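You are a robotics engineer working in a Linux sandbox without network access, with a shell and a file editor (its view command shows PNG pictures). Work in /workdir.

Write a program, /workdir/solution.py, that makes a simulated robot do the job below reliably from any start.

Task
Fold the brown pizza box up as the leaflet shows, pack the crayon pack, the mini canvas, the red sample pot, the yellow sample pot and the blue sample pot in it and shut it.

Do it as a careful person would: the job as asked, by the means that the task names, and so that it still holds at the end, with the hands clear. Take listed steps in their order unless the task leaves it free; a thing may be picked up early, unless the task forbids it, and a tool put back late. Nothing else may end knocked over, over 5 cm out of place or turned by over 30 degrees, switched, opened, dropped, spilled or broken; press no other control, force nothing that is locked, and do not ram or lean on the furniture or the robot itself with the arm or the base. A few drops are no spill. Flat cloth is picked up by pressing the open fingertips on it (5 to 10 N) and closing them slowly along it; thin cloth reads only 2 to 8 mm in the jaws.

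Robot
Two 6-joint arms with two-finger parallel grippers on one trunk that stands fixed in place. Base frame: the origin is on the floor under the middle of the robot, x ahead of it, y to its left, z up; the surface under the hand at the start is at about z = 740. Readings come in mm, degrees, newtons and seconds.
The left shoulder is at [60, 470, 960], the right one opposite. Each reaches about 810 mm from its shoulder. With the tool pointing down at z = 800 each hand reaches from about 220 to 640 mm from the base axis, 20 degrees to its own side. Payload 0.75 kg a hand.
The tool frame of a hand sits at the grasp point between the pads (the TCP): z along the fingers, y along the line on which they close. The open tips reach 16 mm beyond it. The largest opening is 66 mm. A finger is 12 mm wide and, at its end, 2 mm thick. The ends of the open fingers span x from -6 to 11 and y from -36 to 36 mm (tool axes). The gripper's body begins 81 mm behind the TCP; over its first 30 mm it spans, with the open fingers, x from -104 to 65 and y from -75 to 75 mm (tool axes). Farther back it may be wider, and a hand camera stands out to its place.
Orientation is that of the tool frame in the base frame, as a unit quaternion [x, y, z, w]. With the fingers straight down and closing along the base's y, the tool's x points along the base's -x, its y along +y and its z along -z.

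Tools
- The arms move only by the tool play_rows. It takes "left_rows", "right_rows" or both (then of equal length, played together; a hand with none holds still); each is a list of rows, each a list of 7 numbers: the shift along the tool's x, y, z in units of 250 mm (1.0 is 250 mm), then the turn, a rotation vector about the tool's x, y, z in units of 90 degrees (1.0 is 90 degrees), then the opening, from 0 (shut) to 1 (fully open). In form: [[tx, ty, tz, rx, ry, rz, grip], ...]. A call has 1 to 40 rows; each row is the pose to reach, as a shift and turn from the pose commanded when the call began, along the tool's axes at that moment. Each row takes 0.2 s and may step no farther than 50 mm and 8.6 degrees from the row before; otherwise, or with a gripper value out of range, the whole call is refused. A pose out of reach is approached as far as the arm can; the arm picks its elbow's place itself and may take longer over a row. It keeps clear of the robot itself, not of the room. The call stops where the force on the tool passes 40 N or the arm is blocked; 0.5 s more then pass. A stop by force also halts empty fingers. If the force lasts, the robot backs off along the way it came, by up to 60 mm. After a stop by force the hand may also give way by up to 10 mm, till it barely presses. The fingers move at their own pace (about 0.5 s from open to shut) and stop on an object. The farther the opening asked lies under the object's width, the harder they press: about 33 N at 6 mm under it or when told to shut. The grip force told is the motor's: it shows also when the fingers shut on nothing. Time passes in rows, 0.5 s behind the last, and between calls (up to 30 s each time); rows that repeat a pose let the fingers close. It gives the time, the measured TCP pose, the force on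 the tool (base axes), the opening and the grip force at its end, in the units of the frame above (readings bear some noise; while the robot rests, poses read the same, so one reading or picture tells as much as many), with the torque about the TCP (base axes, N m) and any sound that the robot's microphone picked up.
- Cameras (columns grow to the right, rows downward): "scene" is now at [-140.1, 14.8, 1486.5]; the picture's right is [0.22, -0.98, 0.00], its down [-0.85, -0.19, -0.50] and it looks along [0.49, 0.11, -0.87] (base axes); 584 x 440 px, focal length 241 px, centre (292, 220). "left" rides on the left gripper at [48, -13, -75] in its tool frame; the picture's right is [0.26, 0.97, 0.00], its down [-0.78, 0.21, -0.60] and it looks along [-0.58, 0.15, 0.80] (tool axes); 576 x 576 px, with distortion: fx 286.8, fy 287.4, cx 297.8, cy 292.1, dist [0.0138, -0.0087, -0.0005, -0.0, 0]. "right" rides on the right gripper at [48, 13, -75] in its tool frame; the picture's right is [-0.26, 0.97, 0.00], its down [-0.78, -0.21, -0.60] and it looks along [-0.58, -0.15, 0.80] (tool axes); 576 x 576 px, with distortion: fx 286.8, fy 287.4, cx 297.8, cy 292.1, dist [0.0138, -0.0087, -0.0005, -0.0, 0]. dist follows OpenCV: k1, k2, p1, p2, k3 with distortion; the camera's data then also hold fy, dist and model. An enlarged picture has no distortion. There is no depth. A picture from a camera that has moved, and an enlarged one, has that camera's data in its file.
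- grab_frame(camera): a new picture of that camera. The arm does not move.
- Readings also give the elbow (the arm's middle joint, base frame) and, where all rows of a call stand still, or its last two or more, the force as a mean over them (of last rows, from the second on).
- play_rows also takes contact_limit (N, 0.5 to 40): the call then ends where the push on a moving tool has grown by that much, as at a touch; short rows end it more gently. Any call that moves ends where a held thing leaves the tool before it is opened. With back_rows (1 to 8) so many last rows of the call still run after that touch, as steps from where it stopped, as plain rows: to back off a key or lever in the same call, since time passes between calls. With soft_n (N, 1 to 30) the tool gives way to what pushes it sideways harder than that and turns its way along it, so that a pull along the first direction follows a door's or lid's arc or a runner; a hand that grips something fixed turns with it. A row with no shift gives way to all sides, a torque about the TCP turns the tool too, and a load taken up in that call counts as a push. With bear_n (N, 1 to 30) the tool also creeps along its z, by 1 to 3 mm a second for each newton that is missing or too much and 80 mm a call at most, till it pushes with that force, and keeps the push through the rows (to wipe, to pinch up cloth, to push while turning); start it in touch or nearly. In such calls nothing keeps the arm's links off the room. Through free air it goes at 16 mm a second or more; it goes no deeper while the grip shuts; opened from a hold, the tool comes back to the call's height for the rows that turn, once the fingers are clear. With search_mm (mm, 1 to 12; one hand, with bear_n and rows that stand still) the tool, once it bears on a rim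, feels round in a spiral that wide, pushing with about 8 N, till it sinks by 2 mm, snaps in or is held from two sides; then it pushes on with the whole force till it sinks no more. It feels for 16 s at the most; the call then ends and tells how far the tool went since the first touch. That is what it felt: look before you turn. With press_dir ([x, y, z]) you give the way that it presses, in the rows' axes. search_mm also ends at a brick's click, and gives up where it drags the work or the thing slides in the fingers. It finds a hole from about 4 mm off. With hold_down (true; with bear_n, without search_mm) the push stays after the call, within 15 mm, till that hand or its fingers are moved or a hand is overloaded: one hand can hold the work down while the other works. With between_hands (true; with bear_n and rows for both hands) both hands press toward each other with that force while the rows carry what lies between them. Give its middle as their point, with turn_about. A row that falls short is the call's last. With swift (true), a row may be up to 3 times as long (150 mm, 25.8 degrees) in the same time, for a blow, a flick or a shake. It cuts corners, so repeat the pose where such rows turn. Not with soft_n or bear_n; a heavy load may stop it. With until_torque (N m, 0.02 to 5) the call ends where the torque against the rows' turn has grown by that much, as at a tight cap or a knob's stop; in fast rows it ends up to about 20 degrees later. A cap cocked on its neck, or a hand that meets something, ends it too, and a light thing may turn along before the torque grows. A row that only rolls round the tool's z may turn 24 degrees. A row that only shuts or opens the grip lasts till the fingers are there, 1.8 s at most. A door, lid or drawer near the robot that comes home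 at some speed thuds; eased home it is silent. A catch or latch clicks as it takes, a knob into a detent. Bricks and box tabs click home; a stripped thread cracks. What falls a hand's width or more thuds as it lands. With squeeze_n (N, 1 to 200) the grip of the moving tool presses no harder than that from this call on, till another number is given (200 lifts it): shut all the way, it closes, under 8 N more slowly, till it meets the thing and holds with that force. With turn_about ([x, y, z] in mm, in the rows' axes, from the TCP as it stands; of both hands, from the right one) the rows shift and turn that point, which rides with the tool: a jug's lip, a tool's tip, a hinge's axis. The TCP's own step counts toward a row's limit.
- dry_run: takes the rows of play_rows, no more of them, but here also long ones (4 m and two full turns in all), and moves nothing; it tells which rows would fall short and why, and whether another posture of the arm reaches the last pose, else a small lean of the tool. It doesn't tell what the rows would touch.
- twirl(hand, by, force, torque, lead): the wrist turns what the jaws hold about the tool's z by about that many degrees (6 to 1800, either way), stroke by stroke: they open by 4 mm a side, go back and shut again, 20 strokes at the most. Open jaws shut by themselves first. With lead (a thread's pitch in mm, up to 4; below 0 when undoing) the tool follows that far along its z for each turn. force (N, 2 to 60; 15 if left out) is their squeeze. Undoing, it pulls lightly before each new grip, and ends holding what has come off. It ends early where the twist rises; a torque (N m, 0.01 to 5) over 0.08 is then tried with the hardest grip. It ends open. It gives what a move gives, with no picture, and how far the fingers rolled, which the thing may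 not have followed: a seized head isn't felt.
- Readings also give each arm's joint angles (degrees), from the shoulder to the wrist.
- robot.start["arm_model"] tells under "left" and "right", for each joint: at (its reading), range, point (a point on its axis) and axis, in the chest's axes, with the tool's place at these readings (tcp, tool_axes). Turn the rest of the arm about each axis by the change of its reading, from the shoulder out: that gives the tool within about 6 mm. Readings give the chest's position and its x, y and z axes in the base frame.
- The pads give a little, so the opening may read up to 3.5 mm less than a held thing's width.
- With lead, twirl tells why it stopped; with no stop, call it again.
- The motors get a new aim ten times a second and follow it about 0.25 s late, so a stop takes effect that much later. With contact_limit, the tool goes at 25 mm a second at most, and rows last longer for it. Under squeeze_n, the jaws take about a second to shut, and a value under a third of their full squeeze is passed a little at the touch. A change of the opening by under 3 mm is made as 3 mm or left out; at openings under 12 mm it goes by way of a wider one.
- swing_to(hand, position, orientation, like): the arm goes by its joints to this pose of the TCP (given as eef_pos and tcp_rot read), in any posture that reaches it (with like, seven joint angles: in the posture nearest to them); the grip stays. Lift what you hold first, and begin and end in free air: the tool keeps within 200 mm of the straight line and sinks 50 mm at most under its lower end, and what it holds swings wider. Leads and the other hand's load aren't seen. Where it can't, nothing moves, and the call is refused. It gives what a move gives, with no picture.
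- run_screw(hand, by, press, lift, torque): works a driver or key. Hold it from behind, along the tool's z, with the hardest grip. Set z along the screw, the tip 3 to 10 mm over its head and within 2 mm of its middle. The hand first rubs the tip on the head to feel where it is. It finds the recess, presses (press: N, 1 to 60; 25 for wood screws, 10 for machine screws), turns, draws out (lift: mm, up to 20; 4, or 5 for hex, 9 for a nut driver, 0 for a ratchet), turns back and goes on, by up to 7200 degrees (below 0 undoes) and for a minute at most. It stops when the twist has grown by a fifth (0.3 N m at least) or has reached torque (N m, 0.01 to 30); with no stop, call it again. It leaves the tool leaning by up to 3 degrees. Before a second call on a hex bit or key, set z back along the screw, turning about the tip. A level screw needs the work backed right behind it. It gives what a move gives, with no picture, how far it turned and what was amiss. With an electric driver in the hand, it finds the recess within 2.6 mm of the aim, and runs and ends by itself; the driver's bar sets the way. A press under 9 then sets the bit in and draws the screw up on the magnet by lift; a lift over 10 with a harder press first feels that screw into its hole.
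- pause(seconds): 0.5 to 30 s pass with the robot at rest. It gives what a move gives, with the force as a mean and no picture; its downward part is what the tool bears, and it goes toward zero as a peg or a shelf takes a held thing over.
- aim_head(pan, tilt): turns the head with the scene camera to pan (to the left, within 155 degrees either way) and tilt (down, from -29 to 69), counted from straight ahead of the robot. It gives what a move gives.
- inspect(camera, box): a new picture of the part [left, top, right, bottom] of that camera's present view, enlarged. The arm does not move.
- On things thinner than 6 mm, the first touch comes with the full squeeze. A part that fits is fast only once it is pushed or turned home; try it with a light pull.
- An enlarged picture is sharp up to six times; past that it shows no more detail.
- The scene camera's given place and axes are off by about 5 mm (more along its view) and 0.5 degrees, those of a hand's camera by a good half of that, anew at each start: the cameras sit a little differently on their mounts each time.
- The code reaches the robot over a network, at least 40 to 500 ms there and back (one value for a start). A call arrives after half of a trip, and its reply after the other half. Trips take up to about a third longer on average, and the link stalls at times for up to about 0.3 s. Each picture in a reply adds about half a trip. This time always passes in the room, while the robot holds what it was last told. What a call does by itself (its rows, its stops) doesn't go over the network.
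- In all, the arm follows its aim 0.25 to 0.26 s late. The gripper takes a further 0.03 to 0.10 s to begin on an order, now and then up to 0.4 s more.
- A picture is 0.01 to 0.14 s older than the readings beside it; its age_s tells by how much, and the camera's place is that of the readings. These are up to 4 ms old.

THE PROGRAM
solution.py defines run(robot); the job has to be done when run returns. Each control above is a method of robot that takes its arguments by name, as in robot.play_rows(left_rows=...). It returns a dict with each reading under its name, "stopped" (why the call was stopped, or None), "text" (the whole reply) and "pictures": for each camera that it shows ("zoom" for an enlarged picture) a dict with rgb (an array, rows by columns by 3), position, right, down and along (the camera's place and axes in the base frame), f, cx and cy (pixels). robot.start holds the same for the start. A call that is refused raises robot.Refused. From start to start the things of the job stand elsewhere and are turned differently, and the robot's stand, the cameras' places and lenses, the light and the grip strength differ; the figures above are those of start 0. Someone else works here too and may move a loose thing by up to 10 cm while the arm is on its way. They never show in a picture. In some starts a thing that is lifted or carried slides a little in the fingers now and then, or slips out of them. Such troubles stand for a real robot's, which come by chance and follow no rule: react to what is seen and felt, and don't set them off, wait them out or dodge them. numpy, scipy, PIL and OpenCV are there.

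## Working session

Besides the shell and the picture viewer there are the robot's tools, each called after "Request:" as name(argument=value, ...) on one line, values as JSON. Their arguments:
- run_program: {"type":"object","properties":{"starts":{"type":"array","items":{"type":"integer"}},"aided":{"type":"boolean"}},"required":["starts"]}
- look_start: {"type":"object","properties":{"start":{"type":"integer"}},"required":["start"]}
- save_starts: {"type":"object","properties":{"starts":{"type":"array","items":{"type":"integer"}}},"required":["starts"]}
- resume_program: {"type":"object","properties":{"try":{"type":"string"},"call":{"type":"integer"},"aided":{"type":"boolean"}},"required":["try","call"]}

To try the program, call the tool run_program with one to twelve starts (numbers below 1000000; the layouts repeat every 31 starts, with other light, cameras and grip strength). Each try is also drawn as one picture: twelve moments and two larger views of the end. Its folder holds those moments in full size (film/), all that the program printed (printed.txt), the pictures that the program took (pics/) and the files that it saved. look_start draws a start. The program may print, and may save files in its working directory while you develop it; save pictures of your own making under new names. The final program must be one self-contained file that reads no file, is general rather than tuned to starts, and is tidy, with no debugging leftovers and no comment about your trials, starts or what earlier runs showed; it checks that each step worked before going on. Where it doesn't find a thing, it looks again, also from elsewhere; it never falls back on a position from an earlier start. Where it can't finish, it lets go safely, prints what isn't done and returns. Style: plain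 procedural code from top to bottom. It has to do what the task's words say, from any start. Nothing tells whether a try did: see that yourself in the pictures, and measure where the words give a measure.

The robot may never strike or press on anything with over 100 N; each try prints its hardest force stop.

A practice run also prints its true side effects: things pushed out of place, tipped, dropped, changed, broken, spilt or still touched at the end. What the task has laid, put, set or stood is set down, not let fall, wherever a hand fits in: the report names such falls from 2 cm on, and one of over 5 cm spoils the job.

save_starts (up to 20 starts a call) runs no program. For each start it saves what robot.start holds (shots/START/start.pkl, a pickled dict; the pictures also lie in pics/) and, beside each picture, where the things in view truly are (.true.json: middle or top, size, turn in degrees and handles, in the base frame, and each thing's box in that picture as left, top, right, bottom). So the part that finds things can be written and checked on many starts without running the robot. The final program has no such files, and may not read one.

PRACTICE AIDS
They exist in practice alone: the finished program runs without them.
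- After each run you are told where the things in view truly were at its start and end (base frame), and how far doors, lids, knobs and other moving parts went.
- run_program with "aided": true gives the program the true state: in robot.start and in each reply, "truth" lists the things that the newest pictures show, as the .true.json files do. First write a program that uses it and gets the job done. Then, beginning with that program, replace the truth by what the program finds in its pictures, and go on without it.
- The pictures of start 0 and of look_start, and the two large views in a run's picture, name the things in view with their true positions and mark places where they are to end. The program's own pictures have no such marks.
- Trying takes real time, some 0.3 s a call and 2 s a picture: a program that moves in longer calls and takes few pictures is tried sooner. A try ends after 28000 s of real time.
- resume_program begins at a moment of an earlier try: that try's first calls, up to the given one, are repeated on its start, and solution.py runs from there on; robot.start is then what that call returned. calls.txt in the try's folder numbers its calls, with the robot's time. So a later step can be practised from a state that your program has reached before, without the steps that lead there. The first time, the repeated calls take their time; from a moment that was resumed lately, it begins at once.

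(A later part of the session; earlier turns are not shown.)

```bash
cd /workdir && cat src/e_clear.py src/h_carry.py
```

```text
# ---------------------------------------------------------------- keeping clear

PARK = {'left': (vec(290, 560, 990), DOWN), 'right': (vec(290, -450, 990), DOWN)}


def skin(piece, step):
    """Points all over the surface of a convex piece."""
    points = []
    for a, b, c in piece[ConvexHull(piece, qhull_options='QJ').simplices]:
        n = int(2 * max(norm(b - a), norm(c - a), norm(c - b)) / step) + 1
        points += [a + (b - a) * i / n + (c - a) * j / n for i in range(n + 1) for j in range(n + 1 - i)]
    points = np.array(points)
    return np.r_[piece, points[np.unique(np.round(points / step), axis=0, return_index=True)[1]]]


def solid_of(name):
    width, length, height = THINGS[name]['size']
    if is_round(name):
        return np.array([rz(a) @ vec(width / 2, 0, z) for a in range(0, 360, 20) for z in (0, height)])
    return block((-width / 2, width / 2), (-length / 2, length / 2), (0, height))


BODY_SKIN = np.concatenate([skin(piece, 20) for piece in BODY])
FINGER_SKIN = skin(FINGER, 7)
THING_SKIN = {name: skin(solid_of(name), 5) for name in THINGS}
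PANEL_SKIN = {name: np.r_[RIMS[name][0], skin(np.c_[panel[3], np.zeros(len(panel[3]))], 12)] for name, panel in PANELS.items()}


def hand_points(p, R, width):
    finger = FINGER_SKIN + [0, width / 2, 0]
    return np.r_[finger, finger * [1, -1, 1], BODY_SKIN] @ R.T + p


def arm_points(hand, q, width):
    points, axes, p, R = chain(hand, q)
    forearm = np.linspace(points[2], points[3], 9)[:, None] + 42 * np.r_[np.eye(3), -np.eye(3)]
    return np.r_[hand_points(p, R, width), forearm.reshape(-1, 3)]


def thing_points(name, place):
    return THING_SKIN[name] @ rz(place[2]).T + [place[0], place[1], TABLE]


def obstacles(hand, but=None):
    """What stands up from the table and may be moved: card, things and the other arm, which parks while a thing is handled."""
    other = HANDS[hand == 'left']
    points = [arm_points(other, inverse(other, *PARK[other]) if but else S['aim'][other], S['grip'][other])]
    points += [thing_points(name, place) for name, place in S['things'].items() if name != but]
    if 'box' in S:
        points += [PANEL_SKIN[name] @ R.T + t for name, (R, t) in placements(S['box']).items()]
    points = np.concatenate(points)
    return cKDTree(points[points[:, 2] > TABLE + 5])


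def off_leaflet(points):
    if S['leaflet'] is None:
        return np.full(len(points), 99.)
    depth, width, height = LEAFLET['size']
    x, y, z = ((points - [*S['leaflet'][:2], TABLE]) @ rz(S['leaflet'][2])).T
    return np.max([(LEAFLET['lean'] * z - x) / np.hypot(1, LEAFLET['lean']), abs(y) - width / 2, z - height, x - depth], 0)


def off_deck(points):
    return np.maximum(points[:, 0] - DECK[0], points[:, 2] - DECK[1])


def clearance(points, tree, enough=40.):
    """The least distance from the points to the loose obstacles, the leaflet and the robot's deck."""
    return min(tree.query(points, distance_upper_bound=enough)[0].min(), off_leaflet(points).min(), off_deck(points).min(), enough)


def leg(hand, q0, q1):
    """Joint angles, a row apart, that take the TCP along a straight line if they can."""
    p0, p1 = forward(hand, q0)[0], forward(hand, q1)[0]
    count = 4
    while True:
        shares = np.arange(count + 1)[:, None] / count
        track = list(q0 + shares * (q1 - q0))
        straight = [inverse(hand, p0 + t * (p1 - p0), forward(hand, q)[1]) for t, q in zip(shares, track)]
        if all(joint_room(q) > 0 and abs(q - plain).max() < 30 for q, plain in zip(straight, track)):
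            track = straight
        poses = [forward(hand, q) for q in track]
        stride = max(max(norm(b[0] - a[0]) / 40, norm(turn_of(a[1].T @ b[1])) / 7) for a, b in zip(poses, poses[1:]))
        if stride <= 1:
            return [0.7 * track[0] + 0.3 * track[1]] + track[1:]
        count = int(count * stride) + 1


def travel(hand, p, R, grip=None, *_):
    """Go to a pose in free air by the lowest way that keeps clear of everything."""
    if hand in S['pinned']:
        lift_off(hand)
    grip = S['grip'][hand] if grip is None else grip
    tree, start, goal = obstacles(hand), S['aim'][hand], inverse(hand, p, R)
    if joint_room(goal) < 0:
        raise Hitch('a place is out of the %s arm\'s reach' % hand)

    def room(q):
        at, axes = forward(hand, q)
        points = arm_points(hand, q, grip if norm(at - aim(hand)[0]) > 120 else max(grip, S['grip'][hand]))
        if S['load'] is not None:
            points = np.r_[points, S['load'] @ axes.T + at]
        return min(clearance(points, tree), points[:, 2].min() - TABLE)
    need, ends, best = min(25, room(start), room(goal)) - 3, (forward(hand, start), (p, R)), (-np.inf, None)
    for rise, back in [(None, 0)] + [(rise, back) for rise in (0, 40, 90, 150, 220) for back in (0, 80)]:
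        stations = [start, goal]
        if rise is not None:
            level = max(at[2] for at, _ in ends) + rise
            stations[1:1] = [inverse(hand, vec(*at[:2], level) - back * unit((at - shoulder(hand)) * [1, 1, 0]), axes) for at, axes in ends]
        if any(joint_room(q) < 2 or reach_left(hand, *forward(hand, q)) < -2 for q in stations[1:-1]):
            continue
        track = [q for a, b in zip(stations, stations[1:]) if abs(a - b).max() > 0.01 or rise is None for q in leg(hand, a, b)]
        least = min(room(q) for a, b in zip([start] + track, track) for q in (b, (a + b) / 2)) if track else -np.inf
        if least > best[0]:
            best = least, track
        if least >= need:
            break
    log('  travel', hand, rise, back, len(best[1]), 'need', need, 'got', best[0]) if best[0] < max(need, 8) or (rise or 0) > 40 else None
    if best[0] < min(need - 1, 5):
        raise Hitch('there is no clear way for the %s hand' % hand)
    play({hand: [(q, grip, np.zeros(3)) for q in best[1]]})


def lift_off(hand):
    """Take the push off, loosen the fingers and rise clear."""
    S['pinned'].pop(hand, None)
    p, R = pose(hand)
    rise = min(80, TABLE + 150 - p[2])
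    if rise > 0:
        grip = max(S['grip'][hand], opening(hand) + 12 * (opening(hand) > 1.5))
        back = np.clip(5 - reach_left(hand, p + rise * UP, R), 0, 30) * unit((shoulder(hand) - p) * [1, 1, 0])
        move(hand, (p + UP, R), (p + 3 * UP, R, grip), (p + 3 * UP, R), (p + rise * UP + back, R), step=16, squeeze_n=200)


def park(hand):
    if norm(aim(hand)[0] - PARK[hand][0]) > 30:
        lift_off(hand)
        travel(hand, *PARK[hand], 66)


# ---------------------------------------------------------------- handling the things

SPOTS = {'crayon pack': (-27, -36), 'mini canvas': (-34, 38),
         'red sample pot': (52, -42), 'yellow sample pot': (54, 8), 'blue sample pot': (30, 50)}
TILTS = (0, 12, 24, 34, 42, 48)
ALL_ROUND = np.arange(0, 360, 15)


def hold_of(yaw, tilt, along=0., roll=0.):
    """A way to hold a thing: the tool's axes and, as a fourth column, the TCP's place from the middle of the thing's foot."""
    R = ry(roll) @ frame(-UP, U) @ ry(-tilt)
    return rz(yaw) @ np.c_[R, vec(0, along, 10 + abs(roll) / 4) - R @ vec(3, 0, 11)]


def grasp_pose(place, hold, height=0., gap=None):
    """The pose whose pads are about a thing at this place, or so much higher."""
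    return vec(place[0], place[1], TABLE + height) + hold[:, 3], hold[:, :3], gap


def headroom(place):
    """How far above a place the hand comes and goes."""
    return 65 if abs(in_box(vec(*place[:2], TABLE))).max() < 91 else 42


def room_at(hand, place, hold, height, gap, tree):
    """How clear the hand is there and above it; below zero where it cannot go."""
    least = 15.
    for rise in (0, 22, headroom(place)):
        p, R, _ = grasp_pose(place, hold, height + rise)
        q = inverse(hand, p, R)
        if reach_left(hand, p, R) < 0 or joint_room(q) < 4 or q[4] < 8:
            return -1.
        points = arm_points(hand, q, gap)
        least = min(least, clearance(points, tree, 15), points[2 * len(FINGER_SKIN):, 2].min() - TABLE)
    return least


def best_hold(hand, place, holds, height, gap, tree, least=5.):
    """The hold that has the most room at a place, or None."""
    best = -np.inf, None
    for hold in holds:
        room = room_at(hand, place, hold, height, gap, tree)
        if room >= least:
            merit = room - 0.03 * abs(inverse(hand, *grasp_pose(place, hold, height)[:2])[5])
            best = max(best, (merit, hold), key=lambda pair: pair[0])
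    return best[1]


def styles_of(name):
    """The hand's tilts, its shifts along a thing and its rolls, the plainest first."""
    end = THINGS[name]['size'][1] / 2 - 16
    rolls, alongs = ((0,), (0,)) if is_round(name) else ((0, -10, 10), (0, -end, end))
    return [(tilt, along, roll) for roll in rolls for along in alongs for tilt in TILTS if not roll or tilt < 20]


def hold_on(hand, name, place, style, play_room, tree, least=4.):
    holds = [hold_of(yaw, *style) for yaw in (ALL_ROUND if is_round(name) else (place[2], place[2] + 180))]
    return best_hold(hand, place, holds, 0, THINGS[name]['size'][0] + play_room, tree, least)


def can_grip(name, place, plainly=False):
    trees = {hand: obstacles(hand, name) for hand in HANDS[::-1]}
    styles = styles_of(name)[:4 if plainly else None]
    return any(hold_on(hand, name, place, style, 13, trees[hand]) is not None for hand in trees for style in styles)


def plan_carry(name, start, places):
    """The hand, its holds for taking and for setting down, and the first of the places that it can serve."""
    for styles in (styles_of(name)[:len(TILTS)], styles_of(name)[len(TILTS):]):
        for hand in HANDS[::-1] if styles else ():
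            tree = obstacles(hand, name)
            takes = [(style, hold_on(hand, name, start, style, 13, tree)) for style in styles]
            takes = [(style, take) for style, take in takes if take is not None]
            for place in itertools.islice(places(hand), 40) if takes else ():
                for style, take in takes:
                    put = hold_on(hand, name, place, style, 8, tree, 3)
                    if put is not None:
                        return hand, take, put, place


def outline_of(name, place):
    points = thing_points(name, place)
    return points[points[:, 2] < TABLE + 1]


def fingers_at(name, place):
    """The room that the fingers take beside a thing, up to the height of the box's walls."""
    width = 10 if is_round(name) else THINGS[name]['size'][0] / 2
    return block((-width - 24, width + 24), (-22, 0, 22), (0,)) @ rz(place[2]).T + [place[0], place[1], TABLE]


def gap_to_others(name, place):
    points = outline_of(name, place)
    return min([distance_to(other, at, points).min() for other, at in S['things'].items() if other != name] + [99.])


def is_packed(name):
    return name in S['things'] and 'inner' in S['box'] and abs(in_box(outline_of(name, S['things'][name]))[:, :2]).max() < 82


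def loose_things():
    return [name for name in THINGS if name in S['things'] and not is_packed(name)]


def refresh_things():
    """Bring the places of the things on the table up to date, as far as the scene camera shows them."""
    seek([name for name in THINGS if name not in S['things']])
    names = loose_things()
    if names:
        view = enlarge([vec(*S['things'][name][:2], TABLE) for name in names], 130)
        for name in names:
            others = [pair for pair in S['things'].items() if pair[0] != name]
            for within in (20, 130):
                place = spot(view, name, S['things'][name], within, 0, others)
                if place is not None:
                    S['things'][name] = place
                    break


def look_again(hand, name):
    """Look at a thing from the hand over it. Gives how far it is from where it was thought to be."""
    before = S['things'][name]
    view, others = grab(hand), [pair for pair in S['things'].items() if pair[0] != name]
    for within in (20, 130):
        place = spot(view, name, before, within, CARD * is_packed(name), others)
        if place is not None:
            S['things'][name] = place
            break
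    else:
        seek([name])
        return 99.
    turned = 0 if is_round(name) else wrap(2 * (place[2] - before[2])) / 2
    S['things'][name][2] = before[2] + turned
    return max(norm(place[:2] - before[:2]), abs(turned))


def set_down(hand, name, place, hold, floor):
    width = THINGS[name]['size'][0]
    move(hand, grasp_pose(place, hold, floor + 15), step=12)
    move(hand, grasp_pose(place, hold, floor - 0.5) + (-UP,), step=5)
    st(hand, 'put')
    S['load'], S['things'][name] = None, vec(*place)
    move(hand, grasp_pose(place, hold, floor - 0.5, width + 8))
    move(hand, grasp_pose(place, hold, 25), step=10, rest=False)
    move(hand, grasp_pose(place, hold, headroom(place)))


def carry(name, places, floor=0., over=25.):
    """Take a thing and set it down at the first of the places that can be served. Gives False if none can."""
    width = THINGS[name]['size'][0]
    for hand in HANDS:
        lift_off(hand)
    for _ in range(4):
        plan = plan_carry(name, S['things'][name], places)
        if plan is None:
            return False
        hand, take, put, place = plan
        before = S['things'][name]
        park(HANDS[hand == 'left'])
        travel(hand, *grasp_pose(before, take, headroom(before), 66))
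        if look_again(hand, name) < 8:
            break
        if name not in S['things']:
            return True
    else:
        raise Hitch('the %s is not where it is looked for' % name)
    here = S['things'][name]
    take = rz(here[2] - before[2]) @ take
    move(hand, grasp_pose(here, take, 25, width + 13))
    steer(hand, grasp_pose(here, take, 0, width + 13) + (np.zeros(3),), 4)
    height = pose(hand)[0][2] - grasp_pose(here, take)[0][2]
    if height < 5:
        move(hand, grasp_pose(here, take, 0, 0), squeeze_n=12)
    log('take', name, hand, 'height', height, 'width', opening(hand), 'tilt', np.degrees(np.arccos(-take[2, 2])), 'off', norm((take[:, 3] + take[:, :3] @ vec(3, 0, 11))[:2]), 'to', place)
    if abs(opening(hand) - width) > 5:
        del S['things'][name]
        raise Hitch('the %s is not in the fingers' % name)
    S['stowed'].discard(name)
    p, R = pose(hand)
    rise = 65 if is_packed(name) else 25
    S['load'] = (thing_points(name, S['things'].pop(name)) - p) @ R
    try:
        move(hand, grasp_pose(here, take, rise), step=10)
        travel(hand, *grasp_pose(place, put, over))
    except Hitch:
        if abs(opening(hand) - width) < 5:
            travel(hand, *grasp_pose(here, take, rise))
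            set_down(hand, name, here, take, height)
        raise
    if abs(opening(hand) - width) > 5:
        raise Hitch('the %s has slipped from the fingers' % name)
    set_down(hand, name, place, put, floor + height)
    S['stowed'].add(name)
    look_again(hand, name)
    return True


def on_table(points, margin):
    near, right, left = S['table']
    low, high = points.min(0) - margin, points.max(0) + margin
    return (near < low[0] and high[0] < S['leaflet'][0] + LEAFLET['size'][0] and right < low[1] and high[1] < left
            and off_leaflet(points).min() > margin)


def table_grid():
    return block(np.arange(250, 700, 12), np.arange(S['table'][1] + 26, S['table'][2] - 25, 12), (TABLE,))


def free_places(name, hand, room):
    """Places on the table within a hand's reach that the box leaves free, the handiest first."""
    grid, half = table_grid(), THINGS[name]['size'][0] / 2
    far, moved = norm((grid - shoulder(hand))[:, :2], axis=1), norm(grid[:, :2] - S['things'][name][:2], axis=1)
    cost = 0.5 * moved + 3 * np.maximum(far - 540, 0) + 2 * np.maximum(280 - grid[:, 0], 0) + 2 * np.clip(half + 50 - room(grid), 0, 50)
    cost[(far < 250) | (far > 665) | (moved < 25) | (room(grid) < half + 12)] = np.inf
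    for i in np.argsort(cost)[:np.isfinite(cost).sum()]:
        radial = heading(grid[i] - shoulder(hand)) - 90
        for yaw in (0,) if is_round(name) else (radial, radial - 35, radial + 35, 90):
            place = vec(*grid[i, :2], yaw)
            points = outline_of(name, place)
            if on_table(points, 12) and gap_to_others(name, place) > 22 and room(points, fingers_at(name, place)).min() > 12:
                yield place


def midway_places(name, hand, onward):
    """Places on the table or on flat card from which the other hand can take a thing on to the onward places."""
    grid, tree = table_grid()[::3], obstacles(hand, name)
    far = np.max([norm((grid - shoulder(h))[:, :2], axis=1) for h in HANDS], 0)
    places = [vec(*grid[i, :2], yaw) for i in np.argsort(far) if far[i] < 640 for yaw in ((0,) if is_round(name) else (0, 90))]
    places = (place for place in places if abs(in_box(outline_of(name, place))[:, :2]).max(1).min() > 100
              and on_table(outline_of(name, place), 12) and clearance(thing_points(name, place), tree) > 22)
    return (place for place in itertools.islice(places, 12) if plan_carry(name, place, lambda h: onward(h) if h != hand else ()))


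def bring(name, places, floor=0., over=25.):
    """Carry a thing to one of the places, by way of the other hand if need be."""
    return (carry(name, places, floor, over)
            or carry(name, lambda hand: midway_places(name, hand, places)) and carry(name, places, floor, over))


def poking_hold(way, yaw, tilt, roll):
    """A hold for the shut fingers that brings their foremost low point, along a way, to a place."""
    hold = hold_of(yaw, tilt, 0, roll)
    points = hand_points(hold[:, 3], hold[:, :3], 0)
    sink = points[:, 2].min() - 5
    hold[:, 3] -= sink * UP + (points[points[:, 2] < sink + 16] @ way).max() * way
    return hold


def push_path(hand, start, end, top, tree, least):
    """Places, holds and heights that take the shut fingers from one place to another, on a top or else just over the table."""
    places, way = np.linspace(start, end, 6), unit(end - start) * (not top)
    height = top - 7 if top else 0
    leans = [(tilt, last, 0) for tilt in TILTS for last in ((tilt,) if top else (tilt, tilt / 2))] + [(0, 0, -22), (0, 0, 22)]
    for tilt, last, roll in leans:
        for yaw in sorted(ALL_ROUND, key=lambda yaw: abs(wrap(yaw - heading(start - shoulder(hand)) - 90))):
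            path = ((at, poking_hold(way, yaw, angle, roll), height) for at, angle in zip(places, np.linspace(tilt, last, 6)))
            path = list(itertools.takewhile(lambda point: room_at(hand, *point, 0, tree) > least, path))
            if len(path) == 6:
                return path


def push_plans(name):
    """Ways to slide a thing to where it can be gripped, by its top or, every other time, rather by its side: the hand,
    its path, its push and where the thing will then be."""
    here, size = S['things'][name], THINGS[name]['size']
    manners = np.roll([(0, 6), (7, 4), (3, 1)], -(S['pushes'][name] % 2), 0)
    angles = range(0, 360, 45 if is_round(name) else 90)
    for plainly, (gap, least), length, angle in itertools.product((True, False), manners, (25, 45, 70, 100, 130), angles):
        way = rz(here[2] + angle) @ U
        goal, start = here + length * way, here - (size[angle % 180 > 0] / 2 + gap) * way * bool(gap)
        for hand in HANDS[::-1] if on_table(outline_of(name, goal), -8) and can_grip(name, goal - 8 * way, plainly) else ():
            tree = obstacles(hand, name)
            if all(clearance(thing_points(name, at), tree) > 4 for at in np.linspace(here, goal + 5 * way, 6)[1:]):
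                path = push_path(hand, start, start + (gap + length) * way, 0 if gap else size[2], tree, least)
                if path:
                    yield hand, path, 2 * way - 6 * UP * (not gap), goal


def push_out(name):
    """Slide a thing that cannot be gripped where it is to where it can. Gives False if there is no way."""
    for hand, path, push, goal in push_plans(name):
        log('push', name, hand, S['things'][name], goal, push, path[0][0], path[0][1][:, 2], path[-1][1][:, 2])
        (start, first, height), (end, last, _) = path[0], path[-1]
        park(HANDS[hand == 'left'])
        travel(hand, *grasp_pose(start, first, height + headroom(start), 0))
        move(hand, grasp_pose(start, first, 22), step=8, squeeze_n=200)
        move(hand, grasp_pose(*path[0]) + (push * UP,), step=5)
        move(hand, *[grasp_pose(*point) + (push,) for point in path[1:]], step=5)
        S['things'][name] = goal
        S['pushes'][name] += 1
        move(hand, grasp_pose(end - 2 * push * [1, 1, 0], last, height + 8), grasp_pose(end, last, height + headroom(end)), step=10)
        park(hand)
        refresh_things()
        return True
    return False


def move_aside(name, *rooms):
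    """Take a thing to a place that is free by the first of the rooms that has one."""
    if not can_grip(name, S['things'][name]):
        return push_out(name)
    return any(bring(name, lambda hand: free_places(name, hand, room)) for room in rooms)


def places_in_box(name):
    """Free places on the box's floor, the thing's own spot first."""
    spots = block(np.arange(-60, 61, 6), np.arange(-60, 61, 6), (0,))
    spots = [vec(*SPOTS[name], 0)] + sorted(spots, key=lambda at: norm(at[:2] - SPOTS[name]))[:25 if not is_round(name) else None]
    places = [vec(*at_box(at)[:2], S['box']['yaw'] + 90) for at in spots]
    return [place for place in places if abs(in_box(outline_of(name, place))[:, :2]).max() < 75 and gap_to_others(name, place) > 5]
```

```bash
cd /workdir && cat src/i_plan.py src/j_main.py src/dbg.py
```

```text
# ---------------------------------------------------------------- where the box should lie for each step

STEPS = ('far side', 'near side', *EARS, 'front', 'roll', 'far wing', 'near wing', 'flap', 'back', 'pack', 'lid')
PLACES = np.arange(280, 501, 5.), np.arange(-80, 201, 5.), np.arange(-16, 17, 4.)
MOVE_COST, COST_PER = 1.5, vec(0.004, 0.004, 0.02)


def box_place():
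    return vec(*[S['box'][k] for k in POSE])


def is_at(place):
    return abs((place - box_place()) * [1, 1, 2.5]).max() < 3.5


def ways_of(step):
    """The poses of each hand that bound the reach and the room that a step takes."""
    def pinned(name):
        return {PINS[name][0]: pin_way(name)}
    if step == 'front':
        return dict(left=pin_way('front of the base') + pin_way('base from the back'), right=edge_way(FOLDS[step]) + wall_way())
    if step in FOLDS:
        way = bend_way(FOLDS[step], 0)
        return dict(pinned(FOLDS[step].pin), left=edge_way(FOLDS[step]) + way[:3] + way[-4:])
    if step in EARS:
        return dict(pinned(EAR_PIN[EARS[step][1]]), **{HANDS[EARS[step][1] < 0]: ear_way(step)})
    if step == 'roll':
        return dict(pinned('base from the back'), right=roll_way() + ridge_way())
    if step == 'back':
        return dict(right=front_grip_way(), left=[wing_grip(0, 50, 80), wing_grip(0, 50), wing_grip(70, 0), behind(-300, 20)])
    if step == 'pack':
        return dict(right=[tip((*SPOTS[name], 70), leaning(V + U * 0.7, 16 * is_round(name)) @ frame(-UP, V), 0, 50) for name in SPOTS])
    return dict(right=backstop_way() + [raised(cage(23, 214, 27), 60)] + tuck_way(), left=[behind(-300, 50), under_lid(86), on_lid(67, 85)])


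def card_before(step):
    """The card's panels in the box's frame as they stand when a step begins."""
    done = STEPS[:STEPS.index(step)]
    box = {name: 90. for name in done + ('top', 'inner') * ('roll' in done) if name in PANELS}
    box.update({name: 40. for name in ('front', 'back') if name in done[-2:] and 'roll' not in done[-1:]})
    return [shape - TABLE * UP for shape in card_shapes(dict(box, x=0., y=0., yaw=0.))]


def footprint(shapes):
    """The distance from the shapes, on a grid in the box's frame with 2 mm cells."""
    mask = np.ones((500, 600), np.uint8)
    for shape in shapes:
        cv2.fillConvexPoly(mask, cv2.convexHull(np.round(shape[:, 1::-1] / 2 + 250).astype(np.int32)), 0)
    return 2 * cv2.distanceTransform(mask, cv2.DIST_L2, 5)


@functools.lru_cache(None)
def demands_of(step):
    """What a step takes, in the box's frame: the places of the wrists, of the hands and of the card, the points
    that need the table under them, and the footprints of the card and of all that comes low over the table."""
    ways, card = ways_of(step), card_before(step)
    wrists = []
    for hand, way in ways.items():
        for p, R, _, *push in way:
            wrist = p - HAND * R[:, 2]
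            wrists.append((hand, in_box(wrist), norm(wrist - shoulder(hand)) + reach_left(hand, p, R, -push[0][2] if push else 0)))
    hands = [in_box(hand_points(*point[:3])) for way in ways.values() for point in way]
    low = [points[points[:, 2] < 26] for points in hands if points[:, 2].min() < 26]
    hands = np.concatenate(hands)
    bearing = np.r_[hands[hands[:, 2] < 3], block((-60, 60), (-92 if step in ('roll', 'back', 'lid') else -45, 60), (0,))]
    return dict(wrists=wrists, hands=hands, card=np.concatenate(card), bearing=bearing, sliding=footprint(card), working=footprint(card + low))


def margins(step, places):
    """How much a step has to spare, in reach and in room, with the box at each of these places."""
    need, facing, result = demands_of(step), rz(S['leaflet'][2])[:, 0], np.zeros(len(places))
    for yaw in np.unique(places[:, 2]):
        Q, at = rz(yaw), places[places[:, 2] == yaw] * [1, 1, 0] + TABLE * UP
        spare = [reach - norm(at + Q @ wrist - shoulder(hand), axis=1) for hand, wrist, reach in need['wrists']]
        solid = np.r_[need['hands'], need['card']] @ Q.T
        solid = solid[solid[:, 2] < LEAFLET['size'][2]]
        spare.append((vec(*S['leaflet'][:2], TABLE) - at) @ facing - (solid @ facing - LEAFLET['lean'] * solid[:, 2]).max() - 5)
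        spare.append(at[:, 0] + (need['hands'][need['hands'][:, 2] < DECK[1] - TABLE + 10] @ Q[0]).min() - DECK[0])
        spare += [at[:, k] + (need['bearing'] @ Q[k]).min() - S['table'][k] - 4 for k in (0, 1)]
        result[places[:, 2] == yaw] = np.min(spare, 0)
    return result


def joints_allow(step):
    return all(joint_room(inverse(hand, p, R)) > 4 for hand, way in ways_of(step).items() for p, R, *_ in way)


def distance_from(distances, places, points):
    """How far each point lies from a footprint, for each of the box's places."""
    x, y = points[:, 0] - places[:, :1], points[:, 1] - places[:, 1:2]
    c, s = cos(places[:, 2:]), sin(places[:, 2:])
    u, v = np.round([c * x + s * y, c * y - s * x]).astype(int) // 2 + 250
    return distances[np.clip(u, 0, 499), np.clip(v, 0, 599)]


def plan_places(step, shunned=None):
    """The box's place for this step (away from a shunned one) and for each later step, with as few and as short moves as may be."""
    places = np.r_[[box_place()], block(*PLACES)]
    steps, to_go, onward = STEPS[STEPS.index(step):], [], 0.
    loose = np.reshape([S['things'][name] for name in loose_things()], (-1, 3))

    def cost_of_move(start):
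        return MOVE_COST + abs(places - start) @ COST_PER
    for later in steps[::-1]:
        spare = margins(later, places)
        cost = np.where(spare < 0, 4 - spare, 0) + 0.005 * np.clip(12 - spare, 0, 12) ** 2 + 0.0005 * (places[:, 2] + 6) ** 2
        cost[0] = (4 - spare[0]) * (spare[0] < 0) + 9 * (not joints_allow(later))
        cost += 0.15 * (distance_from(demands_of(later)['working'], places, loose) < 30).sum(1)
        cost += 0.01 * np.maximum(0, S['table'][1] + 70 - places[:, 1] - demands_of(later)['card'][:, 1].min())
        if later == step and shunned is not None:
            cost += 4 * (abs((places - shunned) * [1, 1, 3]).max(1) < 18)
        to_go.insert(0, cost + onward)
        moved = to_go[0][1:].reshape([len(axis) for axis in PLACES])
        for axis, rate in zip(PLACES, COST_PER):
            moved = (moved[..., None] + rate * abs(axis[:, None] - axis)[:, None, None]).min(0)
        onward = np.minimum(to_go[0], np.r_[(to_go[0] + cost_of_move(places[0])).min(), MOVE_COST + moved.ravel()])
    chosen, at = [], 0
    for costs in to_go:
        moved = costs + cost_of_move(places[at])
        at = at if costs[at] <= moved.min() else moved.argmin()
        chosen.append(places[at])
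    log('plan', step, box_place(), *[(s, p, round(margins(s, p[None])[0])) for s, p, o in zip(steps, chosen, [box_place()] + chosen) if (p != o).any()], 'least', round(min(margins(s, p[None])[0] for s, p in zip(steps, chosen))))
    return list(zip(steps, chosen))


def room_left_by(plan):
    """A function that gives how far points lie from where the box will slide and the fingers will work on it.
    Points for the fingers that are to take a thing count only against the box as it will stand for packing."""
    areas, before = [], box_place()
    for step, place in plan:
        areas.append((demands_of(step)['working'], place[None]))
        if (place != before).any():
            areas.append((demands_of(step)['sliding'], np.linspace(before, place, 12)))
        before = place

    def room(points, fingers=None):
        result = np.min([distance_from(distances, places, points).min(0) for distances, places in areas], 0)
        if fingers is not None:
            result = np.minimum(result, distance_from(demands_of('pack')['sliding'], before[None], fingers).min() + 6)
        return result
    return room


def in_the_way(room):
    return [name for name in loose_things() if room(outline_of(name, S['things'][name])).min() < 6]


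def free_fingers(name, room):
    """Move the neighbour that most hems a thing in."""
    fingers = fingers_at(name, S['things'][name])
    gaps = {other: distance_to(other, S['things'][other], fingers).min() for other in loose_things() if other != name}
    return any(move_aside(other, room) for other in sorted(gaps, key=gaps.get) if gaps[other] < 15)


def give_way(name):
    """Slide the box away from a thing that it hems in."""
    box, shifts = S['box'], block(range(-60, 61, 20), range(-60, 61, 20), (0,))
    for shift in sorted(shifts, key=norm)[1:] if not can_grip(name, S['things'][name]) else ():
        place = box_place() + shift
        S['box'] = dict(box, **dict(zip(POSE, place)))
        card, base = np.concatenate(card_shapes(S['box'])), card_shapes(S['box'], ['base'])[0]
        helps = (off_leaflet(card).min() > 8 and on_table(base, -20) and base[:, 0].min() > DECK[0] + 10
                 and can_grip(name, S['things'][name], True))
        S['box'] = box
        if helps and not set(in_the_way(lambda points: distance_from(card_footprint(), place[None], points))) - {name}:
            drag(place)
            return True
    return False


def card_footprint():
    return footprint([in_box(shape) for shape in card_shapes(S['box'])])


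def dislodge(names, *rooms):
    """Move one of these things aside, or else what hems one in: a neighbour or the box."""
    return (any(move_aside(name, room) for room in rooms for name in names)
            or any(free_fingers(name, rooms[-1]) for name in names) or any(give_way(name) for name in names))


def clear_away(plan):
    """Move the things that are in the way of the plan's first step aside, and before the box is first worked on or
    moved, those that will be in the way or hemmed in later. Gives whether the first step has room."""
    now, later = room_left_by(plan[:1]), room_left_by(plan)
    for _ in range(10):
        if not in_the_way(now) or not dislodge(in_the_way(now), later, now):
            break
    if plan[0][0] == STEPS[0] or not is_at(plan[0][1]):
        for name in THINGS:
            if name in loose_things() and later(outline_of(name, S['things'][name]), fingers_at(name, S['things'][name])).min() <= 6:
                move_aside(name, later)
    return not in_the_way(now)


def drag(goal):
    """Slide the box to a place under the fingertips of both hands, or some of the way under the one that reaches it."""
    start = box_place()
    if angle_of('back') > 9:
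        spots = dict(right=[(0, -20), *SPOTS.values()], left=[])
    else:
        spots = dict(right=[(0, -15)] if angle_of('front') > 3 else [(0, -60), (0, -175)],
                     left=sorted([(0, 230), (0, 170), (0, 120)], key=lambda spot: abs(norm(at_box((*spot, 0)) - shoulder('left')) - 520)))

    def on_card(spot, place):
        return rz(place[2]) @ vec(*spot, 0) + [place[0], place[1], TABLE]
    holds, nothing = {}, cKDTree([[0, 0, 0]])
    for hand in HANDS:
        park(hand)
    for hand in HANDS[::-1]:
        tree = obstacles(hand)
        for spot, tilt in itertools.product(spots[hand], TILTS[:4]):
            fit = [hold_of(yaw, tilt) for yaw in ALL_ROUND if room_at(hand, on_card(spot, goal), hold_of(yaw, tilt), -4, 0, nothing) > 8]
            hold = best_hold(hand, on_card(spot, start), fit, -4, 0, tree, 10)
            if hold is not None:
                holds[hand] = spot, hold
                travel(hand, *grasp_pose(on_card(spot, start), hold, 65, 0))
                break
    if not holds:
        raise Hitch('neither hand can slide the box')
    check_unmoved()
    start = box_place()
    packed = {name: in_box(vec(*S['things'][name][:2], TABLE)) for name in THINGS if is_packed(name)}
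    play({hand: trace(hand, [grasp_pose(on_card(spot, start), hold, z, 0) + (-f * UP,) for z, f in ((8, 0), (-4, 0), (-4, 6))], 8)
          for hand, (spot, hold) in holds.items()}, squeeze_n=200)
    level = {hand: np.clip(tip_now(hand, 0)[2] - 5, -7, 3) for hand in holds}
    for _ in range(7 if len(holds) > 1 else 1):
        here, under = box_place(), {hand: tip_now(hand, 0) for hand in holds}
        rest = (goal - here) * [1, 1, len(holds) - 1]
        if is_at(here + rest) or any(norm(under[hand][:2] - holds[hand][0]) > 30 for hand in holds):
            break
        path = np.linspace(here, here + rest / max(1, abs(rest / [70, 70, 10]).max()), 10)
        for place in path[1:]:
            place[0] -= max(0, 5 - off_leaflet(np.concatenate(card_shapes(dict(S['box'], **dict(zip(POSE, place)))))).min())
        tracks = {}
        for hand, (_, hold) in holds.items():
            tips = [rz(place[2]) @ under[hand] + [place[0], place[1], 0] for place in path]
            tracks[hand] = trace(hand, [grasp_pose(b - 5 * hold[:, 2], hold, level[hand], 0) + (3 * unit(b - a + 1e-6) - 8 * UP,) for a, b in zip(tips, tips[1:])])
        play(tracks)
        S['box'].update(zip(POSE, path[-1]))
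        observe()
    play({hand: trace(hand, [raised(pose(hand) + (0,), z) for z in (2, 70)], 12) for hand in holds})
    observe()
    log('dragged', list(holds), start, goal, box_place())
    for name, at in packed.items():
        S['things'][name] = vec(*at_box(at)[:2], S['things'][name][2] + S['box']['yaw'] - start[2])


def make_room(step, shunned=None):
    """Have the box where the step can be done, with nothing in the way."""
    for _ in range(8):
        refresh_things()
        plan = plan_places(step, shunned)
        goal = plan[0][1]
        if not clear_away(plan):
            goal = next((place for place in np.linspace(goal, box_place(), 12)[:-2] if not in_the_way(room_left_by([(step, place)]))), None)
            if goal is None:
                raise Hitch('things stay in the way of the box')
        elif is_at(goal):
            return
        drag(goal)


# ---------------------------------------------------------------- the job

def pack_one():
    """Pack the next thing that can be packed, or else bring one to hand. What has fallen into the box is set down
    anew, if the fingers can get at it. Gives whether all were in."""
    def places(name):
        return lambda hand: places_in_box(name)
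    observe()
    refresh_things()
    for name in THINGS:
        if is_packed(name) and name not in S['stowed']:
            if not carry(name, places(name), CARD, 66):
                S['stowed'].add(name)
            return False
    names = loose_things()
    if not (any(way(name, places(name), CARD, 66) for way in (carry, bring) for name in names)
            or dislodge(names, room_left_by([('lid', box_place())]))):
        left_out = [name for name in THINGS if not is_packed(name)]
        if left_out:
            raise Hitch('the %s cannot be %s' % (left_out[0], 'taken' if left_out[0] in names else 'found'))
        return True
    return False


def let_go():
    """Lift the hands clear, the one that holds the box down last."""
    S['load'] = None
    for hand in sorted(HANDS, key=lambda hand: hand in S['pinned']):
        try:
            lift_off(hand)
        except Hitch:
            pass


def creases_of(step):
    return dict(roll=('front', 'inner', 'top'), back=('back', 'lid'), lid=('back', 'lid'), pack=()).get(step, (step,))


def insist(step, what, action, *args, tries=12):
    """Do a step till its action reports that it is done. Now and then a next try has the box lie elsewhere."""
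    failed, trouble = 0, None
    for _ in range(tries):
        try:
            if trouble:
                observe(*creases_of(step))
            make_room(step, box_place() if failed % 4 == 3 and step != 'lid' else None)
            log('STEP', step)
            if action(*args):
                return
            failed, trouble = (failed + 1) * (step != 'pack'), None
        except Hitch as hitch:
            log('HITCH', step, hitch)
            failed, trouble = failed + 1, hitch
            let_go()
    raise GiveUp('%s (%s)' % (what, trouble) if trouble else what)


def get_ready():
    for hand in HANDS:
        S['aim'][hand] = inverse(hand, *PARK[hand])
        settle(hand)
    for attempt in range(3):
        try:
            return calibrate()
        except Hitch as hitch:
            log('HITCH', hitch)
            for hand in HANDS:
                park(hand)
    raise GiveUp('the cameras do not agree on where the box lies')


def run(robot):
    begin(robot)
    hook('', robot.start)
    try:
        get_ready()
        for name in ('far side', 'near side'):
            insist(name, 'the %s does not stand' % name, fold, name)
        for name in EARS:
            insist(name, 'the %s is not folded in' % name, fold_ear, name)
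        insist('front', 'the front wall does not stand', raise_front)
        insist('roll', 'the front wall is not locked', roll_front)
        for name in ('far wing', 'near wing', 'flap'):
            insist(name, 'the lid\'s %s does not stand' % name, fold, name)
        insist('back', 'the back wall does not come up', raise_back)
        insist('pack', 'not all things are packed', pack_one, tries=30)
        insist('lid', 'the lid does not stay shut', shut_lid)
        for hand in HANDS:
            park(hand)
        observe('lid')
        log('DONE')
    except (GiveUp, Hitch) as trouble:
        log('GAVE UP', trouble)
        let_go()
        print('Not done:', trouble)


import pickle, builtins, time, inspect
np.set_printoptions(precision=1, suppress=True, linewidth=250)
_LOG = []
def _f(x):
    if isinstance(x, dict): return '{' + ' '.join(f'{k}={_f(v)}' for k, v in x.items()) + '}'
    if isinstance(x, (tuple, list)): return '(' + ' '.join(str(_f(v)) for v in x) + ')'
    if isinstance(x, float): return round(float(x), 2 if abs(x) < 2 else 1)
    if isinstance(x, np.ndarray): return '[' + ' '.join(f'{v:.1f}' for v in x.ravel()) + ']'
    return x
def log(*a):
    if not _LOG: _LOG.append(open('log.txt', 'a'))
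    builtins.print(f"#{S.get('calls',0)} {S['now']['time_s']:.0f}s", *[_f(x) for x in a], file=_LOG[0], flush=True)
TRUE = {'front': 'front wall', 'top': 'wall top', 'inner': 'inner wall', 'back': 'back wall', 'lid': 'lid', 'flap': 'lid flap'}
for _e, _t in (('near', 'left'), ('far', 'right')):
    TRUE.update({_e + ' side': _t + ' side', _e + ' front ear': _t + ' front ear', _e + ' back ear': _t + ' back ear', _e + ' wing': _t + ' lid wing'})
def hook(name, r):
    S['calls'] = S.get('calls', 0) + 1
    if r.get('truth'):
        S['truth'] = {t['name'].replace('brown pizza box', 'box'): t for t in r['truth']}
        S.setdefault('all', {}).update(S['truth'])
    if r.get('truth') and name:
        T = S['all']; last = S.setdefault('last', {}); now = {n: T['box ' + t]['now'] for n, t in TRUE.items() if 'box ' + t in T}
        if 'box' in T: now.update(x=T['box']['centre'][0], y=T['box']['centre'][1], yaw=T['box']['yaw'], tilt=T['box'].get('tilt', 0), z=T['box']['centre'][2])
        ch = {k: v for k, v in now.items() if abs(v - last.get(k, v)) > (2 if k in TRUE else 0.9)}
        last.update({k: v for k, v in now.items() if k in ch or k not in last})
        fr = [f for f in inspect.stack(0)[2:8] if f.function not in ('play', 'move', 'call', 'settle', 'grab', 'enlarge')]
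        if ch or name == 'play_rows':
            builtins.print(f"#{S['calls']} {name[:4]} {fr[0].function if fr else ''}", _f(ch), file=open('trace.txt', 'a'))
    if r.get('stopped'): log('  STOP', r['stopped'][:110])
    for l in r.get('text', '').split('\n'):
        if any(w in l for w in ('sound', 'heard', 'out of reach', 'click', 'thud', 'kept', 'short')): log('  >>', l[:200])
    for c, pic in (r.get('pictures') or {}).items():
        if name:
            pic = dict(pic, rgb=cv2.imencode('.jpg', np.asarray(pic['rgb'], np.uint8), [1, 96])[1])
            pickle.dump(dict(pic=pic, r={k: v for k, v in S['now'].items() if k not in ('pictures', 'truth')}, truth=S.get('truth'), all=S.get('all'),
                             S={k: v for k, v in S.items() if k not in ('robot', 'now', 'whole', 'truth', 'all')}), open(f"v{S['calls']:04d}_{c}.pkl", 'wb'))
def st(h, tag=''):
    p, R = pose(h); a, A = aim(h); r = S['now']
    log(' ', tag, h[0], 'err', p - a, 'tipz', p[2] + 16 * R[2, 2] - TABLE, 'F', np.array(r[h + '_ft_force']), 'g', r[h + '_grip_width'])
def note(before, box, loose, share, stray):
    T = S.get('all', {}); b = T.get('box'); true = lambda n: T.get('box ' + TRUE[n], {}).get('now')
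    log('  see', vec(box['x'], box['y'], box['yaw']), 'share', share, 'stray' * bool(stray), b and vec(box['x'] - b['centre'][0], box['y'] - b['centre'][1], box['yaw'] - b['yaw']),
        {n: (float(box.get(n, 0)), true(n)) for n in TRUE if n in loose or true(n) is not None and abs(true(n) - box.get(n, 0)) > 5})

_play = play
def play(tracks, *a, **k):
    try: _play(tracks, *a, **k)
    finally:
        Q = rz(S.get('box', {}).get('yaw', 0))
        builtins.print('      ', *[f"{h[0]} tip {_f(in_box(pose(h)[0] + 16 * pose(h)[1][:, 2])) if 'box' in S else ''} err {_f((pose(h)[0] + 16 * pose(h)[1][:, 2] - aim(h)[0] - 16 * aim(h)[1][:, 2]) @ Q)} F {_f(np.array(S['now'][h + '_ft_force']) @ Q)} g {opening(h)}" for h in tracks], *[f"pin {norm(S['now'][h + '_ft_force']):.0f}" for h in S['pinned'] if h not in tracks], file=open('trace.txt', 'a'))
def restore(robot, folder, number):
    import glob
    begin(robot)
    d = pickle.load(open(glob.glob(f'/workdir/runs/{folder}/v{number:04d}_*.pkl')[0], 'rb')); S.update(d['S']); S['all'] = d.get('all') or {}
    S['whole'] = grab('scene')
```

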